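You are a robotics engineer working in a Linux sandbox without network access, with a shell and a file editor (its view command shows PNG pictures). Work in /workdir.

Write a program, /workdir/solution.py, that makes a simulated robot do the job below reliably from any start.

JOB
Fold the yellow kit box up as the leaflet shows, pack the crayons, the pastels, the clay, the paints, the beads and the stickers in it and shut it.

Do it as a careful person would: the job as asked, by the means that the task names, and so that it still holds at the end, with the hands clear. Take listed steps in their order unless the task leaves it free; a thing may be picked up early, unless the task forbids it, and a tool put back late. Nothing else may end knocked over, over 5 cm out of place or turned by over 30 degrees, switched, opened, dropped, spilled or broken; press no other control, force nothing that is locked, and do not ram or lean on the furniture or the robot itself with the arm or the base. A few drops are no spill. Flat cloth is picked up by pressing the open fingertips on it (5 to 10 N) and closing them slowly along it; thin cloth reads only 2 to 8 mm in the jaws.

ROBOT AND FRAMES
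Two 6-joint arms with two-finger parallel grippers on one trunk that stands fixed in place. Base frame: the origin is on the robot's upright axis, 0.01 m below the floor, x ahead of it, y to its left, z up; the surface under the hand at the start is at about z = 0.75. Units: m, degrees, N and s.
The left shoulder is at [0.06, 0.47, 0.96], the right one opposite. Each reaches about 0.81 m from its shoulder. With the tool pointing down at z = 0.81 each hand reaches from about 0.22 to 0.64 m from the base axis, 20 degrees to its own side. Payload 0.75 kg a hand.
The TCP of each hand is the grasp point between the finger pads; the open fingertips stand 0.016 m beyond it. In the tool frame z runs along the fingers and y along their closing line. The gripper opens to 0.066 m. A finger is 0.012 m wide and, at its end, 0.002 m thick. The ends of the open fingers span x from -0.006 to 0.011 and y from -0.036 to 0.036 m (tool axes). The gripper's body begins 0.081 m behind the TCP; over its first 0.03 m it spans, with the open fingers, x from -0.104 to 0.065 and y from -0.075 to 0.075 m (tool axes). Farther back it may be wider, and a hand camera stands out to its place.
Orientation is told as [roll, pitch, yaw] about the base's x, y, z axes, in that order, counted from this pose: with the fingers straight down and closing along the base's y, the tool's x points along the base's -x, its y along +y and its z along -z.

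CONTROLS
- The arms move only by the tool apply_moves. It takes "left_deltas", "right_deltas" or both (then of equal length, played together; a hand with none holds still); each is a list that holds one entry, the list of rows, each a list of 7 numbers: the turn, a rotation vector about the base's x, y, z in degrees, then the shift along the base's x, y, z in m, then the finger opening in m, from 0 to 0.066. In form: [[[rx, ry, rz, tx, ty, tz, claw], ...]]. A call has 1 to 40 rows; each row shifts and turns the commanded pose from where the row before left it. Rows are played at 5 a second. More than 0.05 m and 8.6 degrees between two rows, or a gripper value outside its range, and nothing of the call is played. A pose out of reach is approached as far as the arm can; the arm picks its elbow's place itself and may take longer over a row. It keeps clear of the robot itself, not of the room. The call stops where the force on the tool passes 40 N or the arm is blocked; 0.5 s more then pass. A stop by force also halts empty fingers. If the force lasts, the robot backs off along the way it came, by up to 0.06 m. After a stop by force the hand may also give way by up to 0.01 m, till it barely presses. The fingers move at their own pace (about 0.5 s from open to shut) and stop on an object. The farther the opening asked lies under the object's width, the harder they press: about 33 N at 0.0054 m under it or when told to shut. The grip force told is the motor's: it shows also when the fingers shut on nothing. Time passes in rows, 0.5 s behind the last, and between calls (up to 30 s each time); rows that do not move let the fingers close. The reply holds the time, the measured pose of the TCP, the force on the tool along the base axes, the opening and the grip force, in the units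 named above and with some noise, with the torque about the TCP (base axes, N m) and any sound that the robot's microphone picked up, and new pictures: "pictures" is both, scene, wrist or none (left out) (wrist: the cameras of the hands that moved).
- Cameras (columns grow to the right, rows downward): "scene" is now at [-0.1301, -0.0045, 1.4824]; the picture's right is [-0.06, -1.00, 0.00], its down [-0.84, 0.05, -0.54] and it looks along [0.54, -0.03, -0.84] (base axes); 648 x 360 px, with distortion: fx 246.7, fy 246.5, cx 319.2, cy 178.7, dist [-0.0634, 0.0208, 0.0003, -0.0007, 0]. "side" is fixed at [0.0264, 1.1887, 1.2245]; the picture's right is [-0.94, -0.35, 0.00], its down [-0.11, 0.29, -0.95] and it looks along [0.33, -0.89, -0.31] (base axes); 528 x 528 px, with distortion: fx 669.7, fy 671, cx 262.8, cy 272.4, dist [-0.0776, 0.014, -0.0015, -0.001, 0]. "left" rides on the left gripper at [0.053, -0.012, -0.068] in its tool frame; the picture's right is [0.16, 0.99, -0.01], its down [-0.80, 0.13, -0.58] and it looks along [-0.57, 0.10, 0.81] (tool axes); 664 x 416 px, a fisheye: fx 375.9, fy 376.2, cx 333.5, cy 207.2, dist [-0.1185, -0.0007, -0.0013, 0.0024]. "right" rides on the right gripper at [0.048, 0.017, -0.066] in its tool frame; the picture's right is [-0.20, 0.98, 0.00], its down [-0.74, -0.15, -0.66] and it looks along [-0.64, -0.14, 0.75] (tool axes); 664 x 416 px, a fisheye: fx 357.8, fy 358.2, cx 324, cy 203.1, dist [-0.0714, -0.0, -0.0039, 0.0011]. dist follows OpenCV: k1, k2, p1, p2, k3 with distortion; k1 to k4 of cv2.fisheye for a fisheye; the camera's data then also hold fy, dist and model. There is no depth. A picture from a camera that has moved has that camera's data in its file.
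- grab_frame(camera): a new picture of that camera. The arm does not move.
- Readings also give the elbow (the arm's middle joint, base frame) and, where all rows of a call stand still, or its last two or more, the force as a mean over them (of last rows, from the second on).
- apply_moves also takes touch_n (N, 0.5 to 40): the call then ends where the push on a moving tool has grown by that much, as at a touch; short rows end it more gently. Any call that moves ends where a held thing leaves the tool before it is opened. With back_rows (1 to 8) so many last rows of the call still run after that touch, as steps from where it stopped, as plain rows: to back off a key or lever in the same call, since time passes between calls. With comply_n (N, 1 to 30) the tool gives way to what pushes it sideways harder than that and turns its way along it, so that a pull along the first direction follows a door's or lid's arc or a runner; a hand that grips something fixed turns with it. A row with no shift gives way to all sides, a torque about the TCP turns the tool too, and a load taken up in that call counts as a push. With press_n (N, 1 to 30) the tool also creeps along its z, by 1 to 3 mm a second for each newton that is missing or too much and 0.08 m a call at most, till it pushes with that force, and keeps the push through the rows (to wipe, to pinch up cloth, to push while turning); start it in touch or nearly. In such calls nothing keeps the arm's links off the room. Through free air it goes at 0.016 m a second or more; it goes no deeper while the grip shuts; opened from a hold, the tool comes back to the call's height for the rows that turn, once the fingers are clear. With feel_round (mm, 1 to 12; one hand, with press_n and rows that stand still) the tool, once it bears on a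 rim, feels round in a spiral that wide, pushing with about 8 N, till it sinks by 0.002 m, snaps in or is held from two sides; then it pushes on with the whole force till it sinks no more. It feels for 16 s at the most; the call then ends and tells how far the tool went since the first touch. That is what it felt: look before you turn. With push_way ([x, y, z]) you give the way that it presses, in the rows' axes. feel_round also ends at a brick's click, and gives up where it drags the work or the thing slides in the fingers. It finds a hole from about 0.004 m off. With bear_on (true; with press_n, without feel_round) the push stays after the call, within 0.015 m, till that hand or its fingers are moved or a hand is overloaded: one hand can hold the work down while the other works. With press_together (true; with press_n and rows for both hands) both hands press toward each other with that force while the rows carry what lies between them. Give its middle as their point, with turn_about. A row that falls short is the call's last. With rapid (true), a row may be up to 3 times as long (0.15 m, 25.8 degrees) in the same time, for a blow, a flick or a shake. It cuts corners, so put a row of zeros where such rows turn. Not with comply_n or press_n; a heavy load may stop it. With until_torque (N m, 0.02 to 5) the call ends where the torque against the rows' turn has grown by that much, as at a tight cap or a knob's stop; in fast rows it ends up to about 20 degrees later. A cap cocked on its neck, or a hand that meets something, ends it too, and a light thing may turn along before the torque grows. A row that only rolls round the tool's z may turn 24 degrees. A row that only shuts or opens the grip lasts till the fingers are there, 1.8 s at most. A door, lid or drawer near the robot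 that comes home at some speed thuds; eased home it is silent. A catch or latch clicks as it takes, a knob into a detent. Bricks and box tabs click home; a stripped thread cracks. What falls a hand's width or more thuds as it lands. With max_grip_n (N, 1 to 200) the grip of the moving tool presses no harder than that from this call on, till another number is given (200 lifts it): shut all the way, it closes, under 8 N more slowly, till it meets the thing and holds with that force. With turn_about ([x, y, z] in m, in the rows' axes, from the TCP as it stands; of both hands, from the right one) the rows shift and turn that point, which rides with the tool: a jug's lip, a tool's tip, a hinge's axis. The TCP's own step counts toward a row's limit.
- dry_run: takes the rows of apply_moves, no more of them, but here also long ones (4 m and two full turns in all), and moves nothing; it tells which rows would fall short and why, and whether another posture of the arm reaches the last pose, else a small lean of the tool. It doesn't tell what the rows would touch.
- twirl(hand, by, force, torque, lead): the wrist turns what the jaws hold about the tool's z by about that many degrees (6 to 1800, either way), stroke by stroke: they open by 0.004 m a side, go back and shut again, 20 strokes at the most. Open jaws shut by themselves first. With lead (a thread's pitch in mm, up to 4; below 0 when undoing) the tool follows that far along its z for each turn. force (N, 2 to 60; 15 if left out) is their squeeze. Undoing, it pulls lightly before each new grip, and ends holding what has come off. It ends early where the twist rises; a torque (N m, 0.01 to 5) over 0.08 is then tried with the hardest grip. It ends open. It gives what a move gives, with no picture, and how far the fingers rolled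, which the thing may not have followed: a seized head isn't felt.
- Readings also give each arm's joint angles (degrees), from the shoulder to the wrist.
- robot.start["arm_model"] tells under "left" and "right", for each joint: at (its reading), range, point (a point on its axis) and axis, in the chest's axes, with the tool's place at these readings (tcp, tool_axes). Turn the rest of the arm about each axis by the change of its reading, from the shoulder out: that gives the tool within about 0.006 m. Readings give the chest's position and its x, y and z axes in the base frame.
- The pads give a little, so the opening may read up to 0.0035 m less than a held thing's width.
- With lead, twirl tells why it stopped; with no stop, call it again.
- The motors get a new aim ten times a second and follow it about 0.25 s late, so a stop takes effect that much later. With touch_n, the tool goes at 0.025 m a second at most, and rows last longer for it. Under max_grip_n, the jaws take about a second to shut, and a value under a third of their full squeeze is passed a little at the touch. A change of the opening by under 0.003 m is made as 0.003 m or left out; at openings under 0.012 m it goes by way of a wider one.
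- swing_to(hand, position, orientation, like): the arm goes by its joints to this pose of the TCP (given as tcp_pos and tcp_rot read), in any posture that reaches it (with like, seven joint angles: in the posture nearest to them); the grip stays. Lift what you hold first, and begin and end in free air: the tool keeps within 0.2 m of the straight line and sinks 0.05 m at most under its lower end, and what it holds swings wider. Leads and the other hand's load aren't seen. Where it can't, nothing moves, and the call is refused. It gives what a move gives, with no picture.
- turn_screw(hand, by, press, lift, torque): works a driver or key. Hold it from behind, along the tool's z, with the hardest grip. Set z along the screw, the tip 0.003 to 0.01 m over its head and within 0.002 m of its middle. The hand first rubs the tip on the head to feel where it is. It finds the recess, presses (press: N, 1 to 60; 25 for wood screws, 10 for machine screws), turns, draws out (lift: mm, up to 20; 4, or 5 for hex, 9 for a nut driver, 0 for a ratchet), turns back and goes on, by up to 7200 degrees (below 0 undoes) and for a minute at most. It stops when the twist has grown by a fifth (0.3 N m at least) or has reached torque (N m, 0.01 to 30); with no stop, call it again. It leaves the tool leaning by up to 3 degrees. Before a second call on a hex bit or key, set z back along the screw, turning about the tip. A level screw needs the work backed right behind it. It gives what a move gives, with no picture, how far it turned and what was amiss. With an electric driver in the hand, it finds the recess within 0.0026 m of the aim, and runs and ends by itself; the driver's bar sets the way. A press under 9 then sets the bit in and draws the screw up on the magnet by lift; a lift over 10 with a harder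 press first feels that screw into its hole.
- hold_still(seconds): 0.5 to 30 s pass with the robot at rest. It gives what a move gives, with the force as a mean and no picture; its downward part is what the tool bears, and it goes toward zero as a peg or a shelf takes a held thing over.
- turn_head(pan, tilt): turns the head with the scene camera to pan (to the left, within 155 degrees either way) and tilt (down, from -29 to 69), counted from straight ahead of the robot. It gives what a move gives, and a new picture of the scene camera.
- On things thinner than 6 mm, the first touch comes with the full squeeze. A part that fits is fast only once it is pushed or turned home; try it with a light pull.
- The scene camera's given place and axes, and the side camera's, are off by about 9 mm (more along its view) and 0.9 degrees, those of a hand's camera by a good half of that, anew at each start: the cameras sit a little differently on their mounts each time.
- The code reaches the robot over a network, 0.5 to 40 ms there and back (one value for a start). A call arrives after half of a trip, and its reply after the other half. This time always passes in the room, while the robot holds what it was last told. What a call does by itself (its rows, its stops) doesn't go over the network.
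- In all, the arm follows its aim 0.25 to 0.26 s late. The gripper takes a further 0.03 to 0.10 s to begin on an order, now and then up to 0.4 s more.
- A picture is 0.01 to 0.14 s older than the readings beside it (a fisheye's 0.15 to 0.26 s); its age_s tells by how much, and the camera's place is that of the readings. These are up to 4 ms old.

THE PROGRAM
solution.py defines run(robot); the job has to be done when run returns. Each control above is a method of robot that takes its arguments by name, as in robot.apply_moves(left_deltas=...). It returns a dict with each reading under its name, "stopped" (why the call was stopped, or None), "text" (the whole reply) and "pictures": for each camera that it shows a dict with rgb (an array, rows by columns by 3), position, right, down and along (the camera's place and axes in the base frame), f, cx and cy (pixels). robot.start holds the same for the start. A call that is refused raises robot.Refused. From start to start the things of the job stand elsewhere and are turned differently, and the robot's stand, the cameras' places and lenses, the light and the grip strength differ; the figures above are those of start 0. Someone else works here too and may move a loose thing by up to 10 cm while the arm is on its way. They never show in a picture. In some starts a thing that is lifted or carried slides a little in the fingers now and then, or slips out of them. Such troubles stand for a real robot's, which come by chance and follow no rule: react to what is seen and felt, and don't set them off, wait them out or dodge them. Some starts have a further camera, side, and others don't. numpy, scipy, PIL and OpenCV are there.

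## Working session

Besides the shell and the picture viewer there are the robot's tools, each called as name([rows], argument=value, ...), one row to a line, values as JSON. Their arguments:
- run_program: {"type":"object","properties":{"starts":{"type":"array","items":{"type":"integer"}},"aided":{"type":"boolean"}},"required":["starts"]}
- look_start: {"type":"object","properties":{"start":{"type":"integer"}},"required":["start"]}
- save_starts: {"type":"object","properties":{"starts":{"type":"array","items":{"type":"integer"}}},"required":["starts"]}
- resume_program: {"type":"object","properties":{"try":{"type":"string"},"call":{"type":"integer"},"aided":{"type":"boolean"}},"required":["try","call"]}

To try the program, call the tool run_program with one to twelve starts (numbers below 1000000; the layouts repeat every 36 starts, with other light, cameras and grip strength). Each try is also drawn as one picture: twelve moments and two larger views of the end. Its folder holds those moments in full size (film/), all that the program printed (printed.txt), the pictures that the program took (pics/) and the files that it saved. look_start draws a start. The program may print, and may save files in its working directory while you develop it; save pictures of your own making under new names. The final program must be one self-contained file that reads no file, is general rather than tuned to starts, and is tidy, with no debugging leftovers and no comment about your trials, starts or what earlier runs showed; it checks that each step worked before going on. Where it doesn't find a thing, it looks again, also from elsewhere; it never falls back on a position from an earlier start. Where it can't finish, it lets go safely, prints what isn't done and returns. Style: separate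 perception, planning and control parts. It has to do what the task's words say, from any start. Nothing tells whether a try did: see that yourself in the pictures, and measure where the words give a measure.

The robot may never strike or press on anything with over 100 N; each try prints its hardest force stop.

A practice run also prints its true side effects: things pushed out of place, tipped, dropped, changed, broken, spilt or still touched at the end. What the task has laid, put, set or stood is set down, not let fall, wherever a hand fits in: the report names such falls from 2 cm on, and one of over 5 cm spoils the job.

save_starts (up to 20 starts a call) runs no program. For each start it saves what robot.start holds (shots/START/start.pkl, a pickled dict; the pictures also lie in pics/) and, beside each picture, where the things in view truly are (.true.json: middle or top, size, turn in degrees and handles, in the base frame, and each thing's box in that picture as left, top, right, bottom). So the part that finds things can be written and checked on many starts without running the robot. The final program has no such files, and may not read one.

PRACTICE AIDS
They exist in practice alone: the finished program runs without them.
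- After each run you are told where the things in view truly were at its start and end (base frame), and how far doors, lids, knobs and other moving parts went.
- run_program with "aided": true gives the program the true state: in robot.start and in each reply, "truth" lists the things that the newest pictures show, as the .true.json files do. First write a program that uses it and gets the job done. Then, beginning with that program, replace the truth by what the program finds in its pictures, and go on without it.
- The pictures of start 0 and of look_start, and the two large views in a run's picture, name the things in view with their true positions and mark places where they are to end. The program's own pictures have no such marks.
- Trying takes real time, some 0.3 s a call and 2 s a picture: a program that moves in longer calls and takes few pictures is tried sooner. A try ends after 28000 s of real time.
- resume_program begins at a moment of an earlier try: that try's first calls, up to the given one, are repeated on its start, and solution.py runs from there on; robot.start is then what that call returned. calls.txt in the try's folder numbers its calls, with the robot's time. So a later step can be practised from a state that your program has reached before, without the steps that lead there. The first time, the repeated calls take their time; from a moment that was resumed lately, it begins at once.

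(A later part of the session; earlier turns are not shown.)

View /workdir/runs/055_start9/film.png

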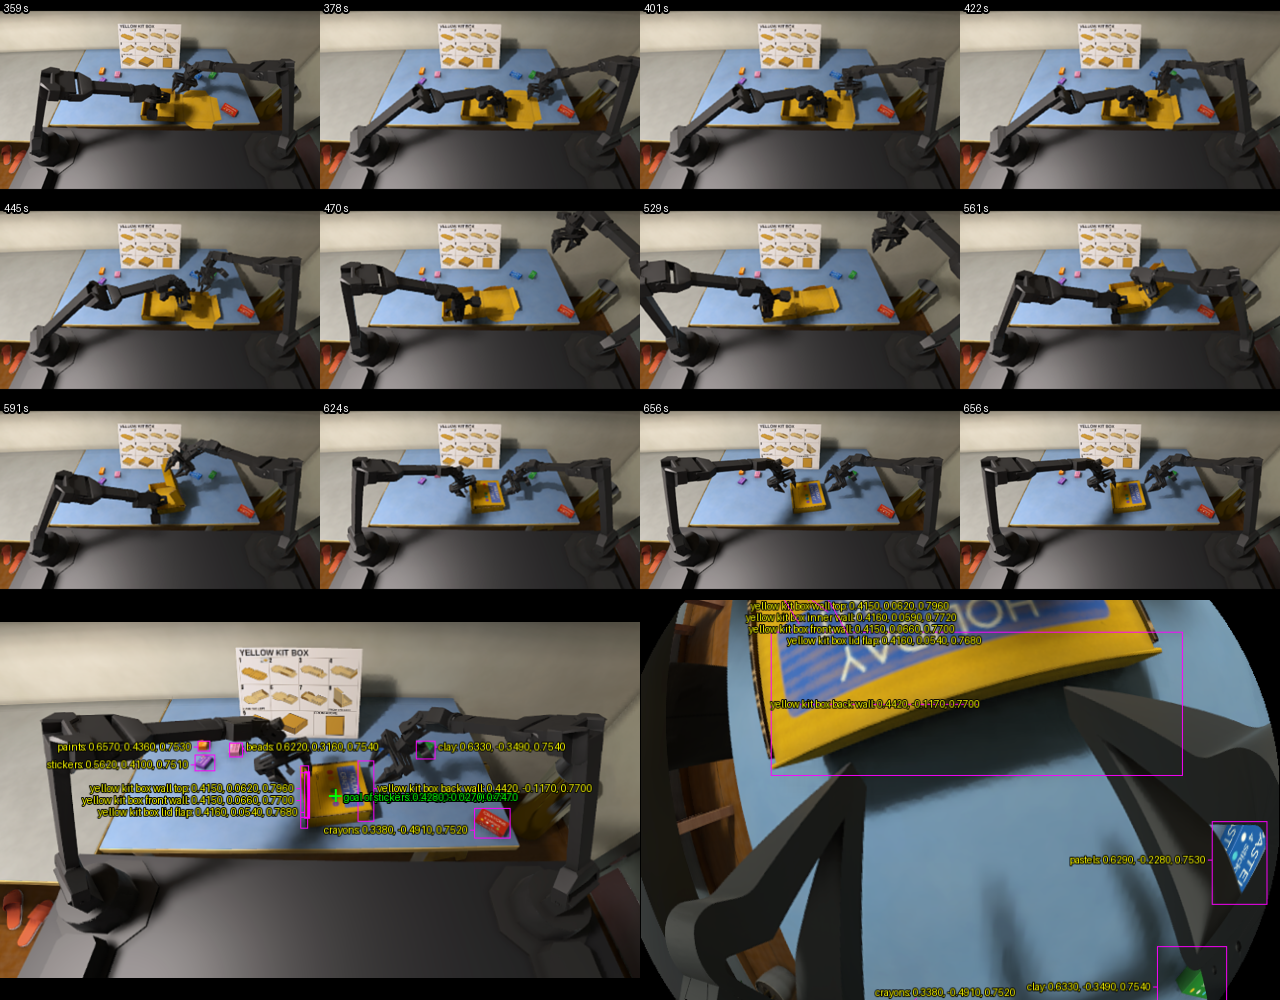

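```bash
cd /workdir
cp -r src src_bak_055; cat src/10_geometry.py src/40_vision.py src/45_estimate.py
```

```text
"""Folds the yellow kit box, packs the six packs into it and shuts it."""
import itertools
import re
from collections import namedtuple
from contextlib import suppress
from functools import cached_property, partial

import cv2
import numpy as np
from scipy.optimize import least_squares
from scipy.spatial.distance import cdist
from scipy.spatial.transform import Rotation

# ======================================================================================
# Geometry
# ======================================================================================
DEG = np.pi / 180
MM = 0.001
X, Y, Z = np.eye(3)
NO_LOAD = np.zeros(6)  # force and torque
HANDS = ("left", "right")
Solid = namedtuple("Solid", "pose size")


class Failure(Exception):
    """A step that cannot be done or did not work."""


class Slip(Failure):
    """What the jaws held has given way or slipped out."""


def other(hand):
    return HANDS[1 - HANDS.index(hand)]


def unit(v):
    v = np.asarray(v, float)
    return v / (np.linalg.norm(v, axis=-1, keepdims=True) + 1e-12)


def cross(a, b, forward=np.array([1, 2, 0]), back=np.array([2, 0, 1])):
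    return a.take(forward, -1) * b.take(back, -1) - a.take(back, -1) * b.take(forward, -1)


def polar(angle):
    return np.array([np.cos(angle), np.sin(angle)])


def wrap(angle):
    return (angle + np.pi) % (2 * np.pi) - np.pi


def rotation(vector):
    return cv2.Rodrigues(np.asarray(vector, float))[0]


def rotation_vector(matrix):
    return Rotation.from_matrix(matrix).as_rotvec()


def pose(position=(0, 0, 0), axes=np.eye(3)):
    result = np.eye(4)
    result[:3, :3], result[:3, 3] = axes, position
    return result


def small_pose(twist):
    """Pose from a rotation vector followed by a shift."""
    return pose(twist[3:], rotation(twist[:3]))


def inverse(frame):
    return pose(-frame[:3, :3].T @ frame[:3, 3], frame[:3, :3].T)


def transform(frame, points):
    return np.asarray(points, float) @ frame[:3, :3].T + frame[:3, 3]


def turn_about(point, axis, angle):
    axes = rotation(np.asarray(axis) * angle)
    return pose(point - axes @ point, axes)


def blend(start, end, share):
    turn = rotation_vector(end[:3, :3] @ start[:3, :3].T)
    return pose(start[:3, 3] + share * (end[:3, 3] - start[:3, 3]), rotation(share * turn) @ start[:3, :3])


def separation(start, end):
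    """Distance and angle between two poses."""
    return (np.linalg.norm(end[:3, 3] - start[:3, 3]),
            np.linalg.norm(rotation_vector(end[:3, :3] @ start[:3, :3].T)))


def corners(solid):
    return transform(solid.pose, np.array(list(itertools.product((-0.5, 0.5), repeat=3))) * solid.size)


def level_pose(x, y, z, yaw):
    return pose((x, y, z), rotation(Z * yaw))


def within(outline, points, margin=0.0):
    """Which points lie over a convex outline, at least `margin` inside its edges."""
    inwards = cross(Z, unit(np.roll(outline, -1, 0) - outline))
    inwards *= np.sign(np.sum(inwards * (outline.mean(0) - outline), 1))[:, None]
    return np.all(points @ inwards.T - np.sum(inwards * outline, 1) > margin, -1)


# ======================================================================================
# Perception: pictures
# ======================================================================================
Pack = namedtuple("Pack", "size hue saturation")
PACKS = {"crayons": Pack(MM * np.array([87, 51.5, 18]), 5, 0.68), "pastels": Pack(MM * np.array([75, 43, 19]), 214, 0.62),
         "clay": Pack(MM * np.array([70, 36, 21]), 128, 0.56), "paints": Pack(MM * np.array([62, 32, 18]), 27, 0.7),
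         "beads": Pack(MM * np.array([48, 36, 21]), 333, 0.42), "stickers": Pack(MM * np.array([52, 40, 16]), 272, 0.42)}
COLOURS = [*PACKS, "table", "card", "grey", "dark"]


def tint(hue, saturation):
    return saturation * np.exp(1j * DEG * hue)


class View:
    """One picture with its lens and the state of the arms when it was taken."""

    def __init__(self, camera, picture, joints, widths):
        self.camera, self.lens, self.joints, self.widths = camera, picture, joints, widths
        self.rgb = cv2.GaussianBlur(np.asarray(picture["rgb"], np.float32), (0, 0), 0.8)
        self.brightness = self.rgb.mean(2)
        self.warmth = self.rgb[..., 0] - self.rgb[..., 2]
        self.yellowness = self.warmth / (3 * self.brightness + 30)
        left, _, right = np.linalg.svd(np.stack([picture[axis] for axis in ("right", "down", "along")], 1))
        self.given_pose = pose(picture["position"], left @ right)

    @cached_property
    def chroma(self):
        """Each pixel's saturation and hue as one complex number."""
        hue, saturation, _ = cv2.split(cv2.cvtColor(self.rgb / 255, cv2.COLOR_RGB2HSV))
        return tint(hue, saturation)

    @cached_property
    def tints(self):
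        """The chroma of each of COLOURS in this picture's light."""
        hue, saturation = np.angle(self.chroma, deg=True) % 360, np.abs(self.chroma)

        def typical(first, last, least, default):
            chosen = (hue > first) & (hue < last) & (saturation > least) & (self.brightness > 55)
            return (np.median(hue[chosen]), np.median(saturation[chosen])) if chosen.mean() > 0.01 else default

        table, card = typical(140, 245, 0.13, (200, 0.3)), typical(34, 65, 0.45, (44, 0.68))
        tints = {name: tint(pack.hue, pack.saturation) for name, pack in PACKS.items()}
        tints.update(table=tint(table[0], min(table[1], 0.48)), card=tint(*card), grey=0)
        tints.update(pastels=tint(214, max(0.58, abs(tints["table"]) + 0.26)), paints=tint(card[0] - 15, card[1]))
        return tints

    @cached_property
    def labels(self):
        """For each pixel, the number of the nearest of COLOURS."""
        nearest = np.argmin([np.abs(self.chroma - each) for each in self.tints.values()], 0)
        return np.where(self.rgb.max(2) > 33, nearest, COLOURS.index("dark"))

    def mask(self, *colours):
        return np.isin(self.labels, [COLOURS.index(colour) for colour in colours]).astype(np.float32)

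    def pixels(self, local):
        """Where points given in the camera's frame show in the picture."""
        k = self.lens["dist"]
        if self.lens["model"] == "fisheye":
            radius = np.hypot(local[..., 0], local[..., 1]) + 1e-12
            angle = np.minimum(np.arctan2(radius, local[..., 2]), 1.5)
            square = angle ** 2
            scale = angle * (1 + square * (k[0] + square * (k[1] + square * (k[2] + square * k[3])))) / radius
            x, y = local[..., 0] * scale, local[..., 1] * scale
        else:
            depth = np.maximum(local[..., 2], 1e-3)
            a, b = local[..., 0] / depth, local[..., 1] / depth
            square = np.minimum(a * a + b * b, 4)
            scale = 1 + square * (k[0] + square * (k[1] + square * k[4]))
            x = a * scale + 2 * k[2] * a * b + k[3] * (square + 2 * a * a)
            y = b * scale + k[2] * (square + 2 * b * b) + 2 * k[3] * a * b
        return np.stack([self.lens["f"] * x + self.lens["cx"], self.lens["fy"] * y + self.lens["cy"]], -1)

    def project(self, eye, points):
        return self.pixels((points - eye[:3, 3]) @ eye[:3, :3])

    def silhouette(self, eye, *bodies):
        """Mask of what convex bodies, each given by its corners, cover in the picture."""
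        mask = np.zeros(self.brightness.shape, np.uint8)
        for body in bodies:
            cv2.fillConvexPoly(mask, cv2.convexHull(np.round(self.project(eye, body)).astype(np.int32)), 1)
        return mask > 0

    def edge_pixels(self, eye, points, tangents, outwards):
        """Pixels of points on an edge, and the edge's outward normals in the picture."""
        pixels = self.project(eye, points)
        along = self.project(eye, points + MM * tangents) - pixels
        normals = unit(along[..., ::-1] * [1, -1])
        facing = np.sum((self.project(eye, points + MM * outwards) - pixels) * normals, -1, keepdims=True)
        return pixels, normals * np.where(facing < 0, -1, 1)


def sample(image, pixels):
    grid = np.asarray(pixels, np.float32)
    if grid.ndim == 2:
        return sample(image, grid[:, None])[:, 0]
    if not grid.size:
        return np.zeros(grid.shape[:2] + image.shape[2:], image.dtype)
    return cv2.remap(image, grid, None, cv2.INTER_LINEAR, borderValue=0)


class Profiles:
    """Short lines across an expected edge, sampled every half pixel."""

    def __init__(self, pixels, normals, reach):
        steps = np.arange(-reach - 3, reach + 3.1, 0.5)
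        self.offsets = steps[6:-6]
        self.grid = pixels[:, None] + normals[:, None] * steps[None, :, None]

    def flanks(self, image):
        values = sample(image, self.grid)
        return values[:, :-12], values[:, 12:]

    def slope(self, image):
        values = sample(image, self.grid)
        return values[:, 8:-4] - values[:, 4:-8]

    def peak(self, strength, allowed):
        """Which lines have an allowed peak, and its offset in pixels."""
        rows = np.arange(len(strength))
        best = np.clip(np.argmax(strength * allowed, 1), 1, strength.shape[1] - 2)
        before, top, after = (strength[rows, best + shift] for shift in (-1, 0, 1))
        found = allowed[rows, best] & (top >= before) & (top >= after) & (top > 0)
        return found, self.offsets[best] + 0.25 * (before - after) / np.minimum(before - 2 * top + after, -1e-6)


def finger_edges(width):
    """The fingers' outline as the hand's own camera sees it: points, tangents, outward directions."""
    sections = np.array([finger_section(height, width) for height in np.arange(0.002, 0.04, 0.0015)])
    end = np.linspace([-0.001, width / 2, 0.016], [0.005, width / 2, 0.016], 12)
    points, tangents, outwards = [end], [np.tile(X, (12, 1))], [np.tile(Z, (12, 1))]
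    for corner in (0, 2):
        points.append(sections[:, corner])
        tangents.append(unit(np.gradient(sections[:, corner], axis=0)))
        outwards.append(unit(sections[:, corner] - sections.mean(1)))
    return [np.concatenate(part + [half * [1, -1, 1] for half in part]) for part in (points, tangents, outwards)]


def fit_mount(view, mount):
    """Corrects a hand camera's pose in the tool frame by the outline of the open fingers."""
    edges = finger_edges(view.widths[view.camera])
    value = view.rgb.max(2)
    _, normals = view.edge_pixels(mount, *edges)
    shifts = MM * np.mgrid[-12:13, -12:13, -24:25:3].reshape(3, -1).T
    pixels = view.pixels(transform(inverse(mount), edges[0][::3]) - shifts[:, None])
    soft = cv2.GaussianBlur(np.log(value + 20), (0, 0), 2)
    contrast = sample(soft, pixels + 4 * normals[::3]) - sample(soft, pixels - 4 * normals[::3])
    twist = np.r_[0, 0, 0, shifts[np.argmax(contrast.sum(1))]]
    prior = np.diag(np.repeat([0.3 * DEG, 10 * MM], 3) ** -2.0)
    for reach in (10, 6, 4, 3, 3):
        pixels, normals = view.edge_pixels(mount @ small_pose(twist), *edges)
        profiles = Profiles(pixels, normals, reach)
        inside, outside = profiles.flanks(value)
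        found, offsets = profiles.peak(profiles.slope(value), (inside < 0.6 * outside) & (inside < 90))
        slopes = np.stack([np.sum((view.project(mount @ small_pose(twist + step), edges[0]) - pixels) * normals, 1)
                           for step in 1e-6 * np.eye(6)], 1) / 1e-6
        weighted = slopes.T * found / np.hypot(1, 4 * offsets / reach)
        twist += np.linalg.solve(weighted @ slopes + prior, weighted @ (offsets * found) - prior @ twist)
    return mount @ small_pose(twist)


# ======================================================================================
# Perception: where the arms, the cameras and the box truly are
# ======================================================================================
TABLE_GUESS = 0.745
CELL = 0.004
PLAN = np.mgrid[0:1:CELL, -0.8:0.8:CELL].transpose(1, 2, 0)


class World:
    """Joint estimate, with covariance, of the arms' errors, the cameras' errors and the box's state."""

    SPREADS = {
        **{f"{hand} joints": DEG * np.array([1, 1, 1, 2.5, 2.5, 2.5]) for hand in HANDS},
        **{f"{hand} base": np.repeat([0.4 * DEG, 3 * MM], 3) for hand in HANDS},
        **{f"{hand} camera": np.repeat([0.2 * DEG, 0.2 * MM], 3) for hand in HANDS},
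        "scene camera": np.array([0.7 * DEG] * 3 + [6 * MM, 6 * MM, 14 * MM]),
        "box": np.array([0.02 * DEG, 0.02 * DEG, 3 * DEG, 20 * MM, 20 * MM, 12 * MM]),
        "hinges": np.full(len(HINGES), 0.01 * DEG),
    }
    VIEW_SPREAD = np.repeat([0.12 * DEG, 0.5 * MM], 3)

    def __init__(self, kinematics):
        self.kinematics, self.mounts, self.things, self.slots = kinematics, {}, {}, {}
        self.table_outline = np.array([[0, -1, 0], [1, -1, 0], [1, 1, 0], [0, 1, 0]])
        size = 0
        for name, spread in self.SPREADS.items():
            self.slots[name] = np.arange(size, size + len(spread))
            size += len(spread)
        self.state = np.zeros(size)
        self.covariance = np.diag(np.concatenate(list(self.SPREADS.values())) ** 2)

    def part(self, name):
        return self.state[self.slots[name]]

    @property
    def box(self):
        roll, pitch, yaw, *position = self.part("box")
        return pose(position, rotation(Z * yaw) @ rotation([roll, pitch, 0]))

    @property
    def angles(self):
        return dict(zip(HINGES, self.part("hinges")))

    @property
    def table(self):
        return self.part("box")[5]

    def expect(self, angles):
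        for name, angle in angles.items():
            self.state[self.slots["hinges"][HINGES.index(name)]] = angle

    def solids(self, angles):
        """The box's panels, with some of its angles changed, and the other things on the table."""
        box, frames = self.box, panel_frames({**self.angles, **angles})
        return {**{name: Solid(box @ frames[name] @ flat.pose, flat.size) for name, flat in FLAT_SOLIDS.items()},
                **self.things, "base plate": BASE_PLATE}

    def base(self, hand):
        shoulder = pose(self.kinematics[hand].shoulder)
        return shoulder @ small_pose(self.part(hand + " base")) @ inverse(shoulder)

    def tip(self, hand, q):
        """True pose of the fingertips at the given joint readings."""
        return self.base(hand) @ self.kinematics[hand].forward(q + self.part(hand + " joints")) @ TIP

    def joints_for(self, hand, tip, near=None):
        """The joint readings at which the fingertips truly have this pose."""
        return self.kinematics[hand].solve(inverse(self.base(hand)) @ tip @ inverse(TIP), near) - self.part(hand + " joints")

    def eye(self, view):
        if view.camera not in HANDS:
            return view.given_pose @ small_pose(self.part("scene camera"))
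        return (self.tip(view.camera, view.joints[view.camera]) @ small_pose(self.part(view.camera + " camera"))
                @ inverse(TIP) @ self.mounts[view.camera])

    def panel_poses(self):
        return self.box @ np.array(list(panel_frames(self.angles).values()))

    def edge_points(self):
        frames = self.panel_poses()[EDGE_OWNERS]
        return np.einsum("nij,nj->ni", frames[:, :3, :3], EDGE_POINTS) + frames[:, :3, 3]

    def move_box(self, motion):
        box = motion @ self.box
        self.state[self.slots["box"][2:5]] = np.arctan2(box[1, 0], box[0, 0]), box[0, 3], box[1, 3]

    def twists(self, measure, slots):
        """How the poses that `measure` returns move with each state variable, as 4x4 rates."""
        back = np.linalg.inv(measure())
        rates = []
        for slot in slots:
            self.state[slot] += 1e-6
            rates.append((measure() @ back - np.eye(4)) / 1e-6)
            self.state[slot] -= 1e-6
        return np.array(rates)

    def camera_slots(self, view):
        kinds = ("joints", "base", "camera") if view.camera in HANDS else ("camera",)
        return np.concatenate([self.slots[f"{view.camera} {kind}"] for kind in kinds])

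    def refine(self, views, match, reaches, guesses=None):
        """Fits the state to the box's edges in the views; returns the number of edge points that agree."""
        size = len(self.state)
        start, slack = self.state.copy(), np.zeros((len(views), 6))
        prior = np.diag(np.r_[np.zeros(size), np.tile(self.VIEW_SPREAD, len(views)) ** -2.0])
        prior[:size, :size] = np.linalg.inv(self.covariance)
        box_slots = np.r_[self.slots["box"], self.slots["hinges"]]
        for round_number, reach in enumerate(reaches):
            information = prior.copy()
            pull = prior @ np.r_[start - self.state, -slack.ravel()]
            poses, box_rates, agreeing = self.panel_poses(), self.twists(self.panel_poses, box_slots), []
            for number, view in enumerate(views):
                eye = self.eye(view) @ small_pose(slack[number])
                guessed = guesses is not None and round_number < len(reaches) // 2
                points, owners, seen, normals = match(view, self.box @ guesses[number] if guessed else eye, poses, reach)
                pixels = view.project(eye, points)
                errors = np.sum((seen - pixels) * normals, 1)
                gradient = np.stack([np.sum((view.project(eye, points + 1e-5 * axis) - pixels) * normals, 1)
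                                     for axis in (X, Y, Z)], 1) / 1e-5
                full = np.c_[points, np.ones(len(points))]
                slopes = np.zeros((len(points), len(pull)))
                slopes[:, box_slots] = np.einsum("ni,knij,nj->nk", gradient, box_rates[:, owners, :3], full)
                slots = self.camera_slots(view)
                eye_rates = self.twists(lambda: self.eye(view), slots)
                slopes[:, slots] = -np.einsum("ni,kij,nj->nk", gradient, eye_rates[:, :3], full)
                slopes[:, size + 6 * number:size + 6 * number + 6] = -np.c_[
                    cross(points - eye[:3, 3], gradient) @ eye[:3, :3], gradient @ eye[:3, :3]]
                scale = 50 if guessed else reach / 3
                weighted = slopes.T / (1 + (errors / scale) ** 2)
                information += weighted @ slopes
                pull += weighted @ errors
                agreeing.append(int(np.sum(np.abs(errors) < 1.2)))
            step = np.linalg.solve(information, pull)
            self.state += step[:size]
            slack += step[size:].reshape(-1, 6)
        self.covariance = np.linalg.inv(information)[:size, :size]
        return agreeing


def match_outline(view, eye, poses, reach):
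    """Finds the cut edges where the card shows against the table."""
    frames = poses[EDGE_OWNERS]
    points = np.einsum("nij,nj->ni", frames[:, :3, :3], EDGE_POINTS) + frames[:, :3, 3]
    outwards = np.einsum("nij,nj->ni", frames[:, :3, :3], EDGE_OUTWARDS)
    faces, sight = frames[:, :3, 2], eye[:3, 3] - points
    towards = np.sign(np.sum(faces * sight, 1)) * np.where(np.sum(outwards * sight, 1) > 0, -0.2, 0.5)
    points = points + faces * CARD * towards[:, None]
    pixels, normals = view.edge_pixels(eye, points, cross(faces, outwards), outwards)
    profiles = Profiles(pixels, normals, reach)
    card, table = profiles.flanks(view.yellowness)
    inside, outside = profiles.flanks(view.brightness)
    allowed = ((card > 0.14) & (table < 0.06) & (inside > 45) & (outside > 40)
               & (outside > 0.45 * inside) & (inside > 0.55 * outside))
    found, offsets = profiles.peak(-profiles.slope(view.warmth), allowed)
    found &= ~SLIT
    return points[found], EDGE_OWNERS[found], (pixels + normals * offsets[:, None])[found], normals[found]


SLIT = (np.abs(np.abs(EDGE_POINTS[:, 0]) - 0.0985) < 0.002) & (np.abs(EDGE_POINTS[:, 1]) < 0.146)


def card_evidence(view, blur):
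    """+1 where the picture shows card, -1 where it shows something else that is lit, else 0."""
    evidence = np.where(view.brightness > 45, np.where(view.yellowness > 0.14, 1, -1), 0)
    return cv2.GaussianBlur(evidence.astype(np.float32), (0, 0), blur)


def outline_probes():
    """Points just inside and just outside the flat blank, and the evidence expected at them."""
    points, outwards = EDGE_POINTS[~SLIT][::4], EDGE_OUTWARDS[~SLIT][::4]
    return np.r_[points - 0.01 * outwards, points + 0.01 * outwards], np.repeat([1.0, -1.0], len(points))


def plan_pixels(view, eye, height):
    """Where the cells of a level plan of the table show in a picture."""
    return view.project(eye, np.dstack([PLAN, np.full(PLAN.shape[:2], height)]))


def search_plan(plan, probes, expected, yaws):
    """Where a pattern of probes best finds what it expects: (score, x, y, yaw)."""
    best = (-np.inf,)
    for yaw in DEG * np.array(yaws):
        kernel = np.zeros((201, 201), np.float32)
        cells = np.round((probes @ rotation(Z * yaw).T)[:, :2] / CELL).astype(int) + 100
        np.add.at(kernel, tuple(cells.T), expected / len(expected))
        scores = cv2.filter2D(plan, -1, kernel, borderType=cv2.BORDER_CONSTANT)
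        best = max(best, (scores.max(), *PLAN[np.unravel_index(np.argmax(scores), scores.shape)], yaw))
    return best


def search_blank(view, eye):
    """Rough place of the flat blank on the table: (score, x, y, yaw)."""
    plan = sample(card_evidence(view, 1), plan_pixels(view, eye, TABLE_GUESS))
    return search_plan(plan, *outline_probes(), range(0, 360, 2))


def align_to_blank(view, eye):
    """A camera's pose in the frame of the flat blank, from a guess that may be degrees off."""
    probes, expected = outline_probes()
    turns = DEG * np.mgrid[-12:13, -12:13, -8:9:2].reshape(3, -1).T
    pixels = view.pixels(transform(inverse(eye), probes) @ Rotation.from_rotvec(turns).as_matrix())
    eye = eye @ pose(axes=rotation(turns[np.argmax(sample(card_evidence(view, 3), pixels) @ expected)]))
    flat = np.tile(np.eye(4), (len(PANELS), 1, 1))
    damping = np.diag(np.repeat([1 * DEG, 5 * MM], 3) ** -2.0)
    for reach in (16, 16, 12, 12, 8, 8, 5, 3):
        points, _, seen, normals = match_outline(view, eye, flat, reach)
        pixels = view.project(eye, points)
        errors = np.sum((seen - pixels) * normals, 1)
        slopes = np.stack([np.sum((view.project(eye @ small_pose(step), points) - pixels) * normals, 1)
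                           for step in 1e-6 * np.eye(6)], 1) / 1e-6
        weighted = slopes.T / (1 + (2 * errors / reach) ** 2)
        eye = eye @ small_pose(np.linalg.solve(weighted @ slopes + damping, weighted @ errors))
    return eye
```

```bash
cd /workdir && cat src/47_things.py src/65_watch.py lib.py t9.py
```

```text
# ======================================================================================
# Perception: the packs and the leaflet
# ======================================================================================
LOOKALIKES = {"paints": ["card"], "crayons": ["paints"], "beads": ["crayons"]}
LEAFLET_SIZE, LEAFLET_LEAN = np.array([0.004, 0.42, 0.3]), 30 * DEG


def rectangle(length, width, yaw):
    """A turned rectangle as a mask of plan cells."""
    x, y, _ = np.moveaxis(CELL * np.mgrid[-20:21, -20:21, :1].transpose(1, 2, 3, 0)[:, :, 0] @ rotation(Z * yaw), -1, 0)
    return ((np.abs(x) < length / 2) & (np.abs(y) < width / 2)).astype(np.float32)


def average(plan, mask):
    return cv2.filter2D(plan, -1, mask / mask.sum(), borderType=cv2.BORDER_CONSTANT)


def find_pack(view, eye, name, ground, allowed=True):
    """A pack that lies at the height `ground` within the allowed pixels, as a solid, or None."""
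    size = PACKS[name].size
    pixels = plan_pixels(view, eye, ground + size[2] / 2)
    own = sample((view.mask(name) + 0.7 * view.mask(*LOOKALIKES.get(name, ()))) * allowed, pixels)
    bare = sample(view.mask("table"), pixels)
    best = (-np.inf,)
    for yaw in np.arange(0, 180, 15) * DEG:
        ring = rectangle(*size[:2] + 0.04, yaw) - rectangle(*size[:2] + 0.016, yaw)
        scores = (average(own, rectangle(*size[:2], yaw)) - average(own, ring)) * np.minimum(average(bare, ring) / 0.55, 1)
        best = max(best, (scores.max(), *PLAN[np.unravel_index(np.argmax(scores), scores.shape)], yaw))
    if best[0] < 0.4:
        return None
    return fit_pack(view, eye, name, ground, *best[1:])


def fit_pack(view, eye, name, ground, x, y, yaw):
    """Fits a pack's place and size to how far its patch of colour reaches in each direction."""
    def solid(values):
        size = PACKS[name].size * values[3]
        return Solid(level_pose(*values[:2], ground + size[2] / 2, values[2]), size)

    start = np.array([x, y, yaw, 1])
    colour = view.chroma[view.silhouette(eye, corners(solid([x, y, yaw, 0.8])))]
    rivals = np.min([np.abs(view.chroma - view.tints[other]) for other in ("table", "card", "grey")], 0)
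    patch = np.abs(view.chroma - np.median(colour.real) - 1j * np.median(colour.imag)) < np.minimum(rivals, 0.35)
    patch &= view.silhouette(eye, corners(solid(start)._replace(size=PACKS[name].size + (0.03, 0.03, 0))))
    patch = cv2.morphologyEx(patch.astype(np.uint8), cv2.MORPH_CLOSE, np.ones((5, 5)))
    _, parts, stats, _ = cv2.connectedComponentsWithStats(cv2.morphologyEx(patch, cv2.MORPH_OPEN, np.ones((3, 3))))
    if len(stats) < 2:
        return None
    large = 1 + np.flatnonzero(stats[1:, cv2.CC_STAT_AREA] > 0.1 * stats[1:, cv2.CC_STAT_AREA].max())
    directions = polar(np.arange(0, 360, 5) * DEG)
    reach = (np.argwhere(np.isin(parts, large))[:, ::-1] @ directions).max(0) + 0.5

    def misfit(values):
        return np.r_[(view.project(eye, corners(solid(values))) @ directions).max(0) - reach, 45 * (values[3] - 1)]

    fits = [least_squares(misfit, start + (0, 0, turn, 0), loss="soft_l1", x_scale=(MM, MM, DEG, 0.02))
            for turn in (0, np.pi / 2)]
    best = min(fits, key=lambda fit: fit.cost).x
    return solid(best) if 0.75 < best[3] < 1.18 else None


def find_packs(view, world, names):
    """Those of the named packs that the picture shows on the table."""
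    eye, found = world.eye(view), {}
    allowed = ~view.silhouette(eye, *(transform(frame, panel.outline) for frame, panel in zip(world.panel_poses(), PANELS.values())))
    for name in (name for name in PACKS if name in names):
        pack = find_pack(view, eye, name, world.table, allowed)
        if pack:
            found[name] = pack
            allowed &= ~view.silhouette(eye, corners(pack))
    return found


def find_table(view, eye, table):
    """The outline of as much of the table's top as the picture shows."""
    plan = sample(view.mask("table"), plan_pixels(view, eye, table)) > 0.5
    _, parts, stats, _ = cv2.connectedComponentsWithStats(cv2.morphologyEx(plan.astype(np.uint8), cv2.MORPH_OPEN, np.ones((7, 7))))
    large = (parts > 0) & (stats[parts, cv2.CC_STAT_AREA] > 0.25 * stats[1:, cv2.CC_STAT_AREA].max())
    hull = cv2.convexHull(PLAN[large].astype(np.float32))[:, 0]
    return np.c_[hull, np.full(len(hull), table)]


def find_leaflet(view, eye, table):
    """The leaflet as a leaning slab, from where its white lower edge stands on the table, or None."""
    pixels = plan_pixels(view, eye, table)
    lit = np.median(view.brightness[view.mask("table") > 0])
    plan = sample(view.mask("grey") * (view.brightness > 0.8 * lit) - view.mask("table"), pixels)
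    half = LEAFLET_SIZE[1] / 2
    along = np.linspace(0.01 - half, half - 0.01, 40)
    white = [(x, y, 0) for x in (0.005, 0.012) for y in along]
    bare = [(-x, y, 0) for x, y, _ in white] + [(x, side * (half + y), 0) for x in (0.005, 0.012)
                                                 for side in (1, -1) for y in np.arange(0.01, 0.07, 0.01)]
    score, x, y, yaw = search_plan(plan, np.array(white + bare), np.repeat([1, -1], [len(white), len(bare)]), range(-60, 61))
    if score < 0.5:
        return None
    return Solid(level_pose(x, y, table, yaw) @ pose(axes=rotation(Y * LEAFLET_LEAN)) @ pose(LEAFLET_SIZE * Z / 2), LEAFLET_SIZE)


# ======================================================================================
# Control: looking
# ======================================================================================
CALIBRATION_VIEWS = 7


class Watcher:
    """Takes the cameras to where they see what is needed and keeps the world up to date."""

    def __init__(self, arms):
        self.arms, self.world, self.robot = arms, arms.world, arms.robot

    def overview(self, pan=0):
        self.arms.swing({hand: (PARKED[hand], OPEN) for hand in HANDS})
        return self.arms.views(self.robot.turn_head(pan=pan, tilt=52))[0]

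    def note_things(self, view):
        self.world.things.update(find_packs(view, self.world, PACKS))
        leaflet = find_leaflet(view, self.world.eye(view), self.world.table)
        if leaflet:
            self.world.things["leaflet"] = leaflet

    def calibration_postures(self, hand):
        """Postures as unlike each other as can be, from all of which the hand sees the flat blank."""
        targets = {"left": (-0.08, 0.03), "right": (0.05, 0.22)}[hand]
        choices = dict(target=[y * Y for y in targets], distance=(0.22, 0.3), lean=(10, 25, 40),
                       bearing=range(-120, 121, 40), spin=range(-150, 151, 60))
        tips = np.array([plan.stroke["approach"][0].tip for plan in Options(self.world, hand, viewing, choices, margin=0.04).plans()
                         if plan.cost < 1.8])
        options = self.world.joints_for(hand, tips[(tips @ self.world.mounts[hand])[:, 2, 2] < -0.65])
        chosen = [options[0]]
        while len(chosen) < CALIBRATION_VIEWS:
            chosen.append(options[np.argmax(cdist(options, chosen, "seuclidean", V=options.var(0)).min(1))])
        return sorted(chosen, key=lambda q: q[5])

    def calibrate(self):
        world = self.world
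        for view in self.arms.views(self.robot.start):
            if view.camera in HANDS:
                given = inverse(world.kinematics[view.camera].read_tcp(self.robot.start)) @ view.given_pose
                world.mounts[view.camera] = fit_mount(view, given)
        for pan in (0, 25, -25):
            scene = self.overview(pan)
            score, x, y, yaw = search_blank(scene, scene.given_pose)
            if score > 0.5:
                break
        else:
            raise Failure("the flat box is not to be seen")
        world.state[world.slots["box"]] = 0, 0, yaw, x, y, TABLE_GUESS
        self.note_things(scene)
        views = [scene]
        for hand in HANDS:
            for q in self.calibration_postures(hand):
                self.arms.swing({other(hand): (PARKED[other(hand)], OPEN), hand: (q, OPEN)}, rest=3)
                views += self.arms.look(hand)
        guesses = [align_to_blank(view, inverse(world.box) @ world.eye(view)) for view in views]
        agreeing = world.refine(views, match_outline, (4, 4, 4, 8, 5, 3, 3), guesses)
        R.say('agreeing', agreeing)
        world.table_outline = find_table(scene, world.eye(scene), world.table)
        self.note_things(scene)


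import os; os.environ['OMP_NUM_THREADS']=os.environ['OPENBLAS_NUM_THREADS']='1'
import glob,pickle,json,sys,time
for f in sorted(glob.glob('/workdir/src/[0-9]*.py')): exec(compile(open(f).read(),f,'exec'))
np.set_printoptions(precision=2,suppress=True,linewidth=200)
from dev import truth,true_box,shot
from plot import plot,grid
KIN={h:Kinematics(h) for h in HANDS}
def views_of(e,cams=('left','right','scene')):
    return [View(c,p,{h:KIN[h].read_joints(e) for h in HANDS},{h:e[h+'_width'] for h in HANDS}) for c,p in e.get('pictures',{}).items() if c in cams]
def logged(run):
    """[(entry, View, World)] for every picture that a run took"""
    d=sorted(glob.glob(f'/workdir/runs/{run}*'))[0]; P=pickle.load(open(d+'/log.pkl','rb')); L=P['log']; files=[f for f in sorted(glob.glob(d+'/pics/*.png'),key=lambda f:int(os.path.basename(f).split('_')[0])) if '/000_' not in f and 'side' not in f]
    E=[e for e in L[1:] if e['pictures']]; out=[]
    for e,f in zip(E,files[-len(E):]):
        c=[c for c in e['pictures'] if c!='side'][0]; assert c in f; p=dict(e['pictures'][c],rgb=cv2.imread(f)[...,::-1]); w=World(KIN); w.state=e['state'].copy(); w.mounts=e['mounts']
        out.append((e,View(c,p,{h:e['servo'][h]['q'] for h in HANDS},{h:e['servo'][h]['w'] for h in HANDS}),w))
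    return out
from lib import *
DENSE={n:np.concatenate([np.linspace(a,b,max(2,int(np.linalg.norm(b-a)/0.02)),endpoint=False) for a,b in zip(p.outline,np.roll(p.outline,-1,0))]) for n,p in PANELS.items()}
def sil(v,eye,box,ang):
    m=np.zeros(v.brightness.shape,np.uint8); F=panel_frames(ang)
    for n in PANELS:
        cv2.fillPoly(m,[np.round(16*v.project(eye,transform(box@F[n],DENSE[n]))).astype(np.int32)],1,shift=4)
    return m
if __name__=='__main__':
  L=logged('045'); ims=[]
  for e,v,w in [L[i] for i in (0,1,2,3,-1)]:
    E=card_evidence(v,1); eye=w.eye(v)
    sc=[(E*sil(v,eye,w.box,{**w.angles,'back wall':a*DEG})).sum() for a in range(0,70,2)]
    a=2*int(np.argmax(sc)); print(e['n'],v.camera,a,w.angles['back wall']/DEG)
    m=sil(v,eye,w.box,{**w.angles,'back wall':a*DEG}); im=v.rgb.astype(np.uint8).copy(); im[cv2.Canny(m*255,50,100)>0]=(255,0,0); ims.append(cv2.resize(im,(498,312)))
  cv2.imwrite('v/m.png',np.vstack([np.hstack(ims[1:3]),np.hstack(ims[3:5])])[...,::-1])
```

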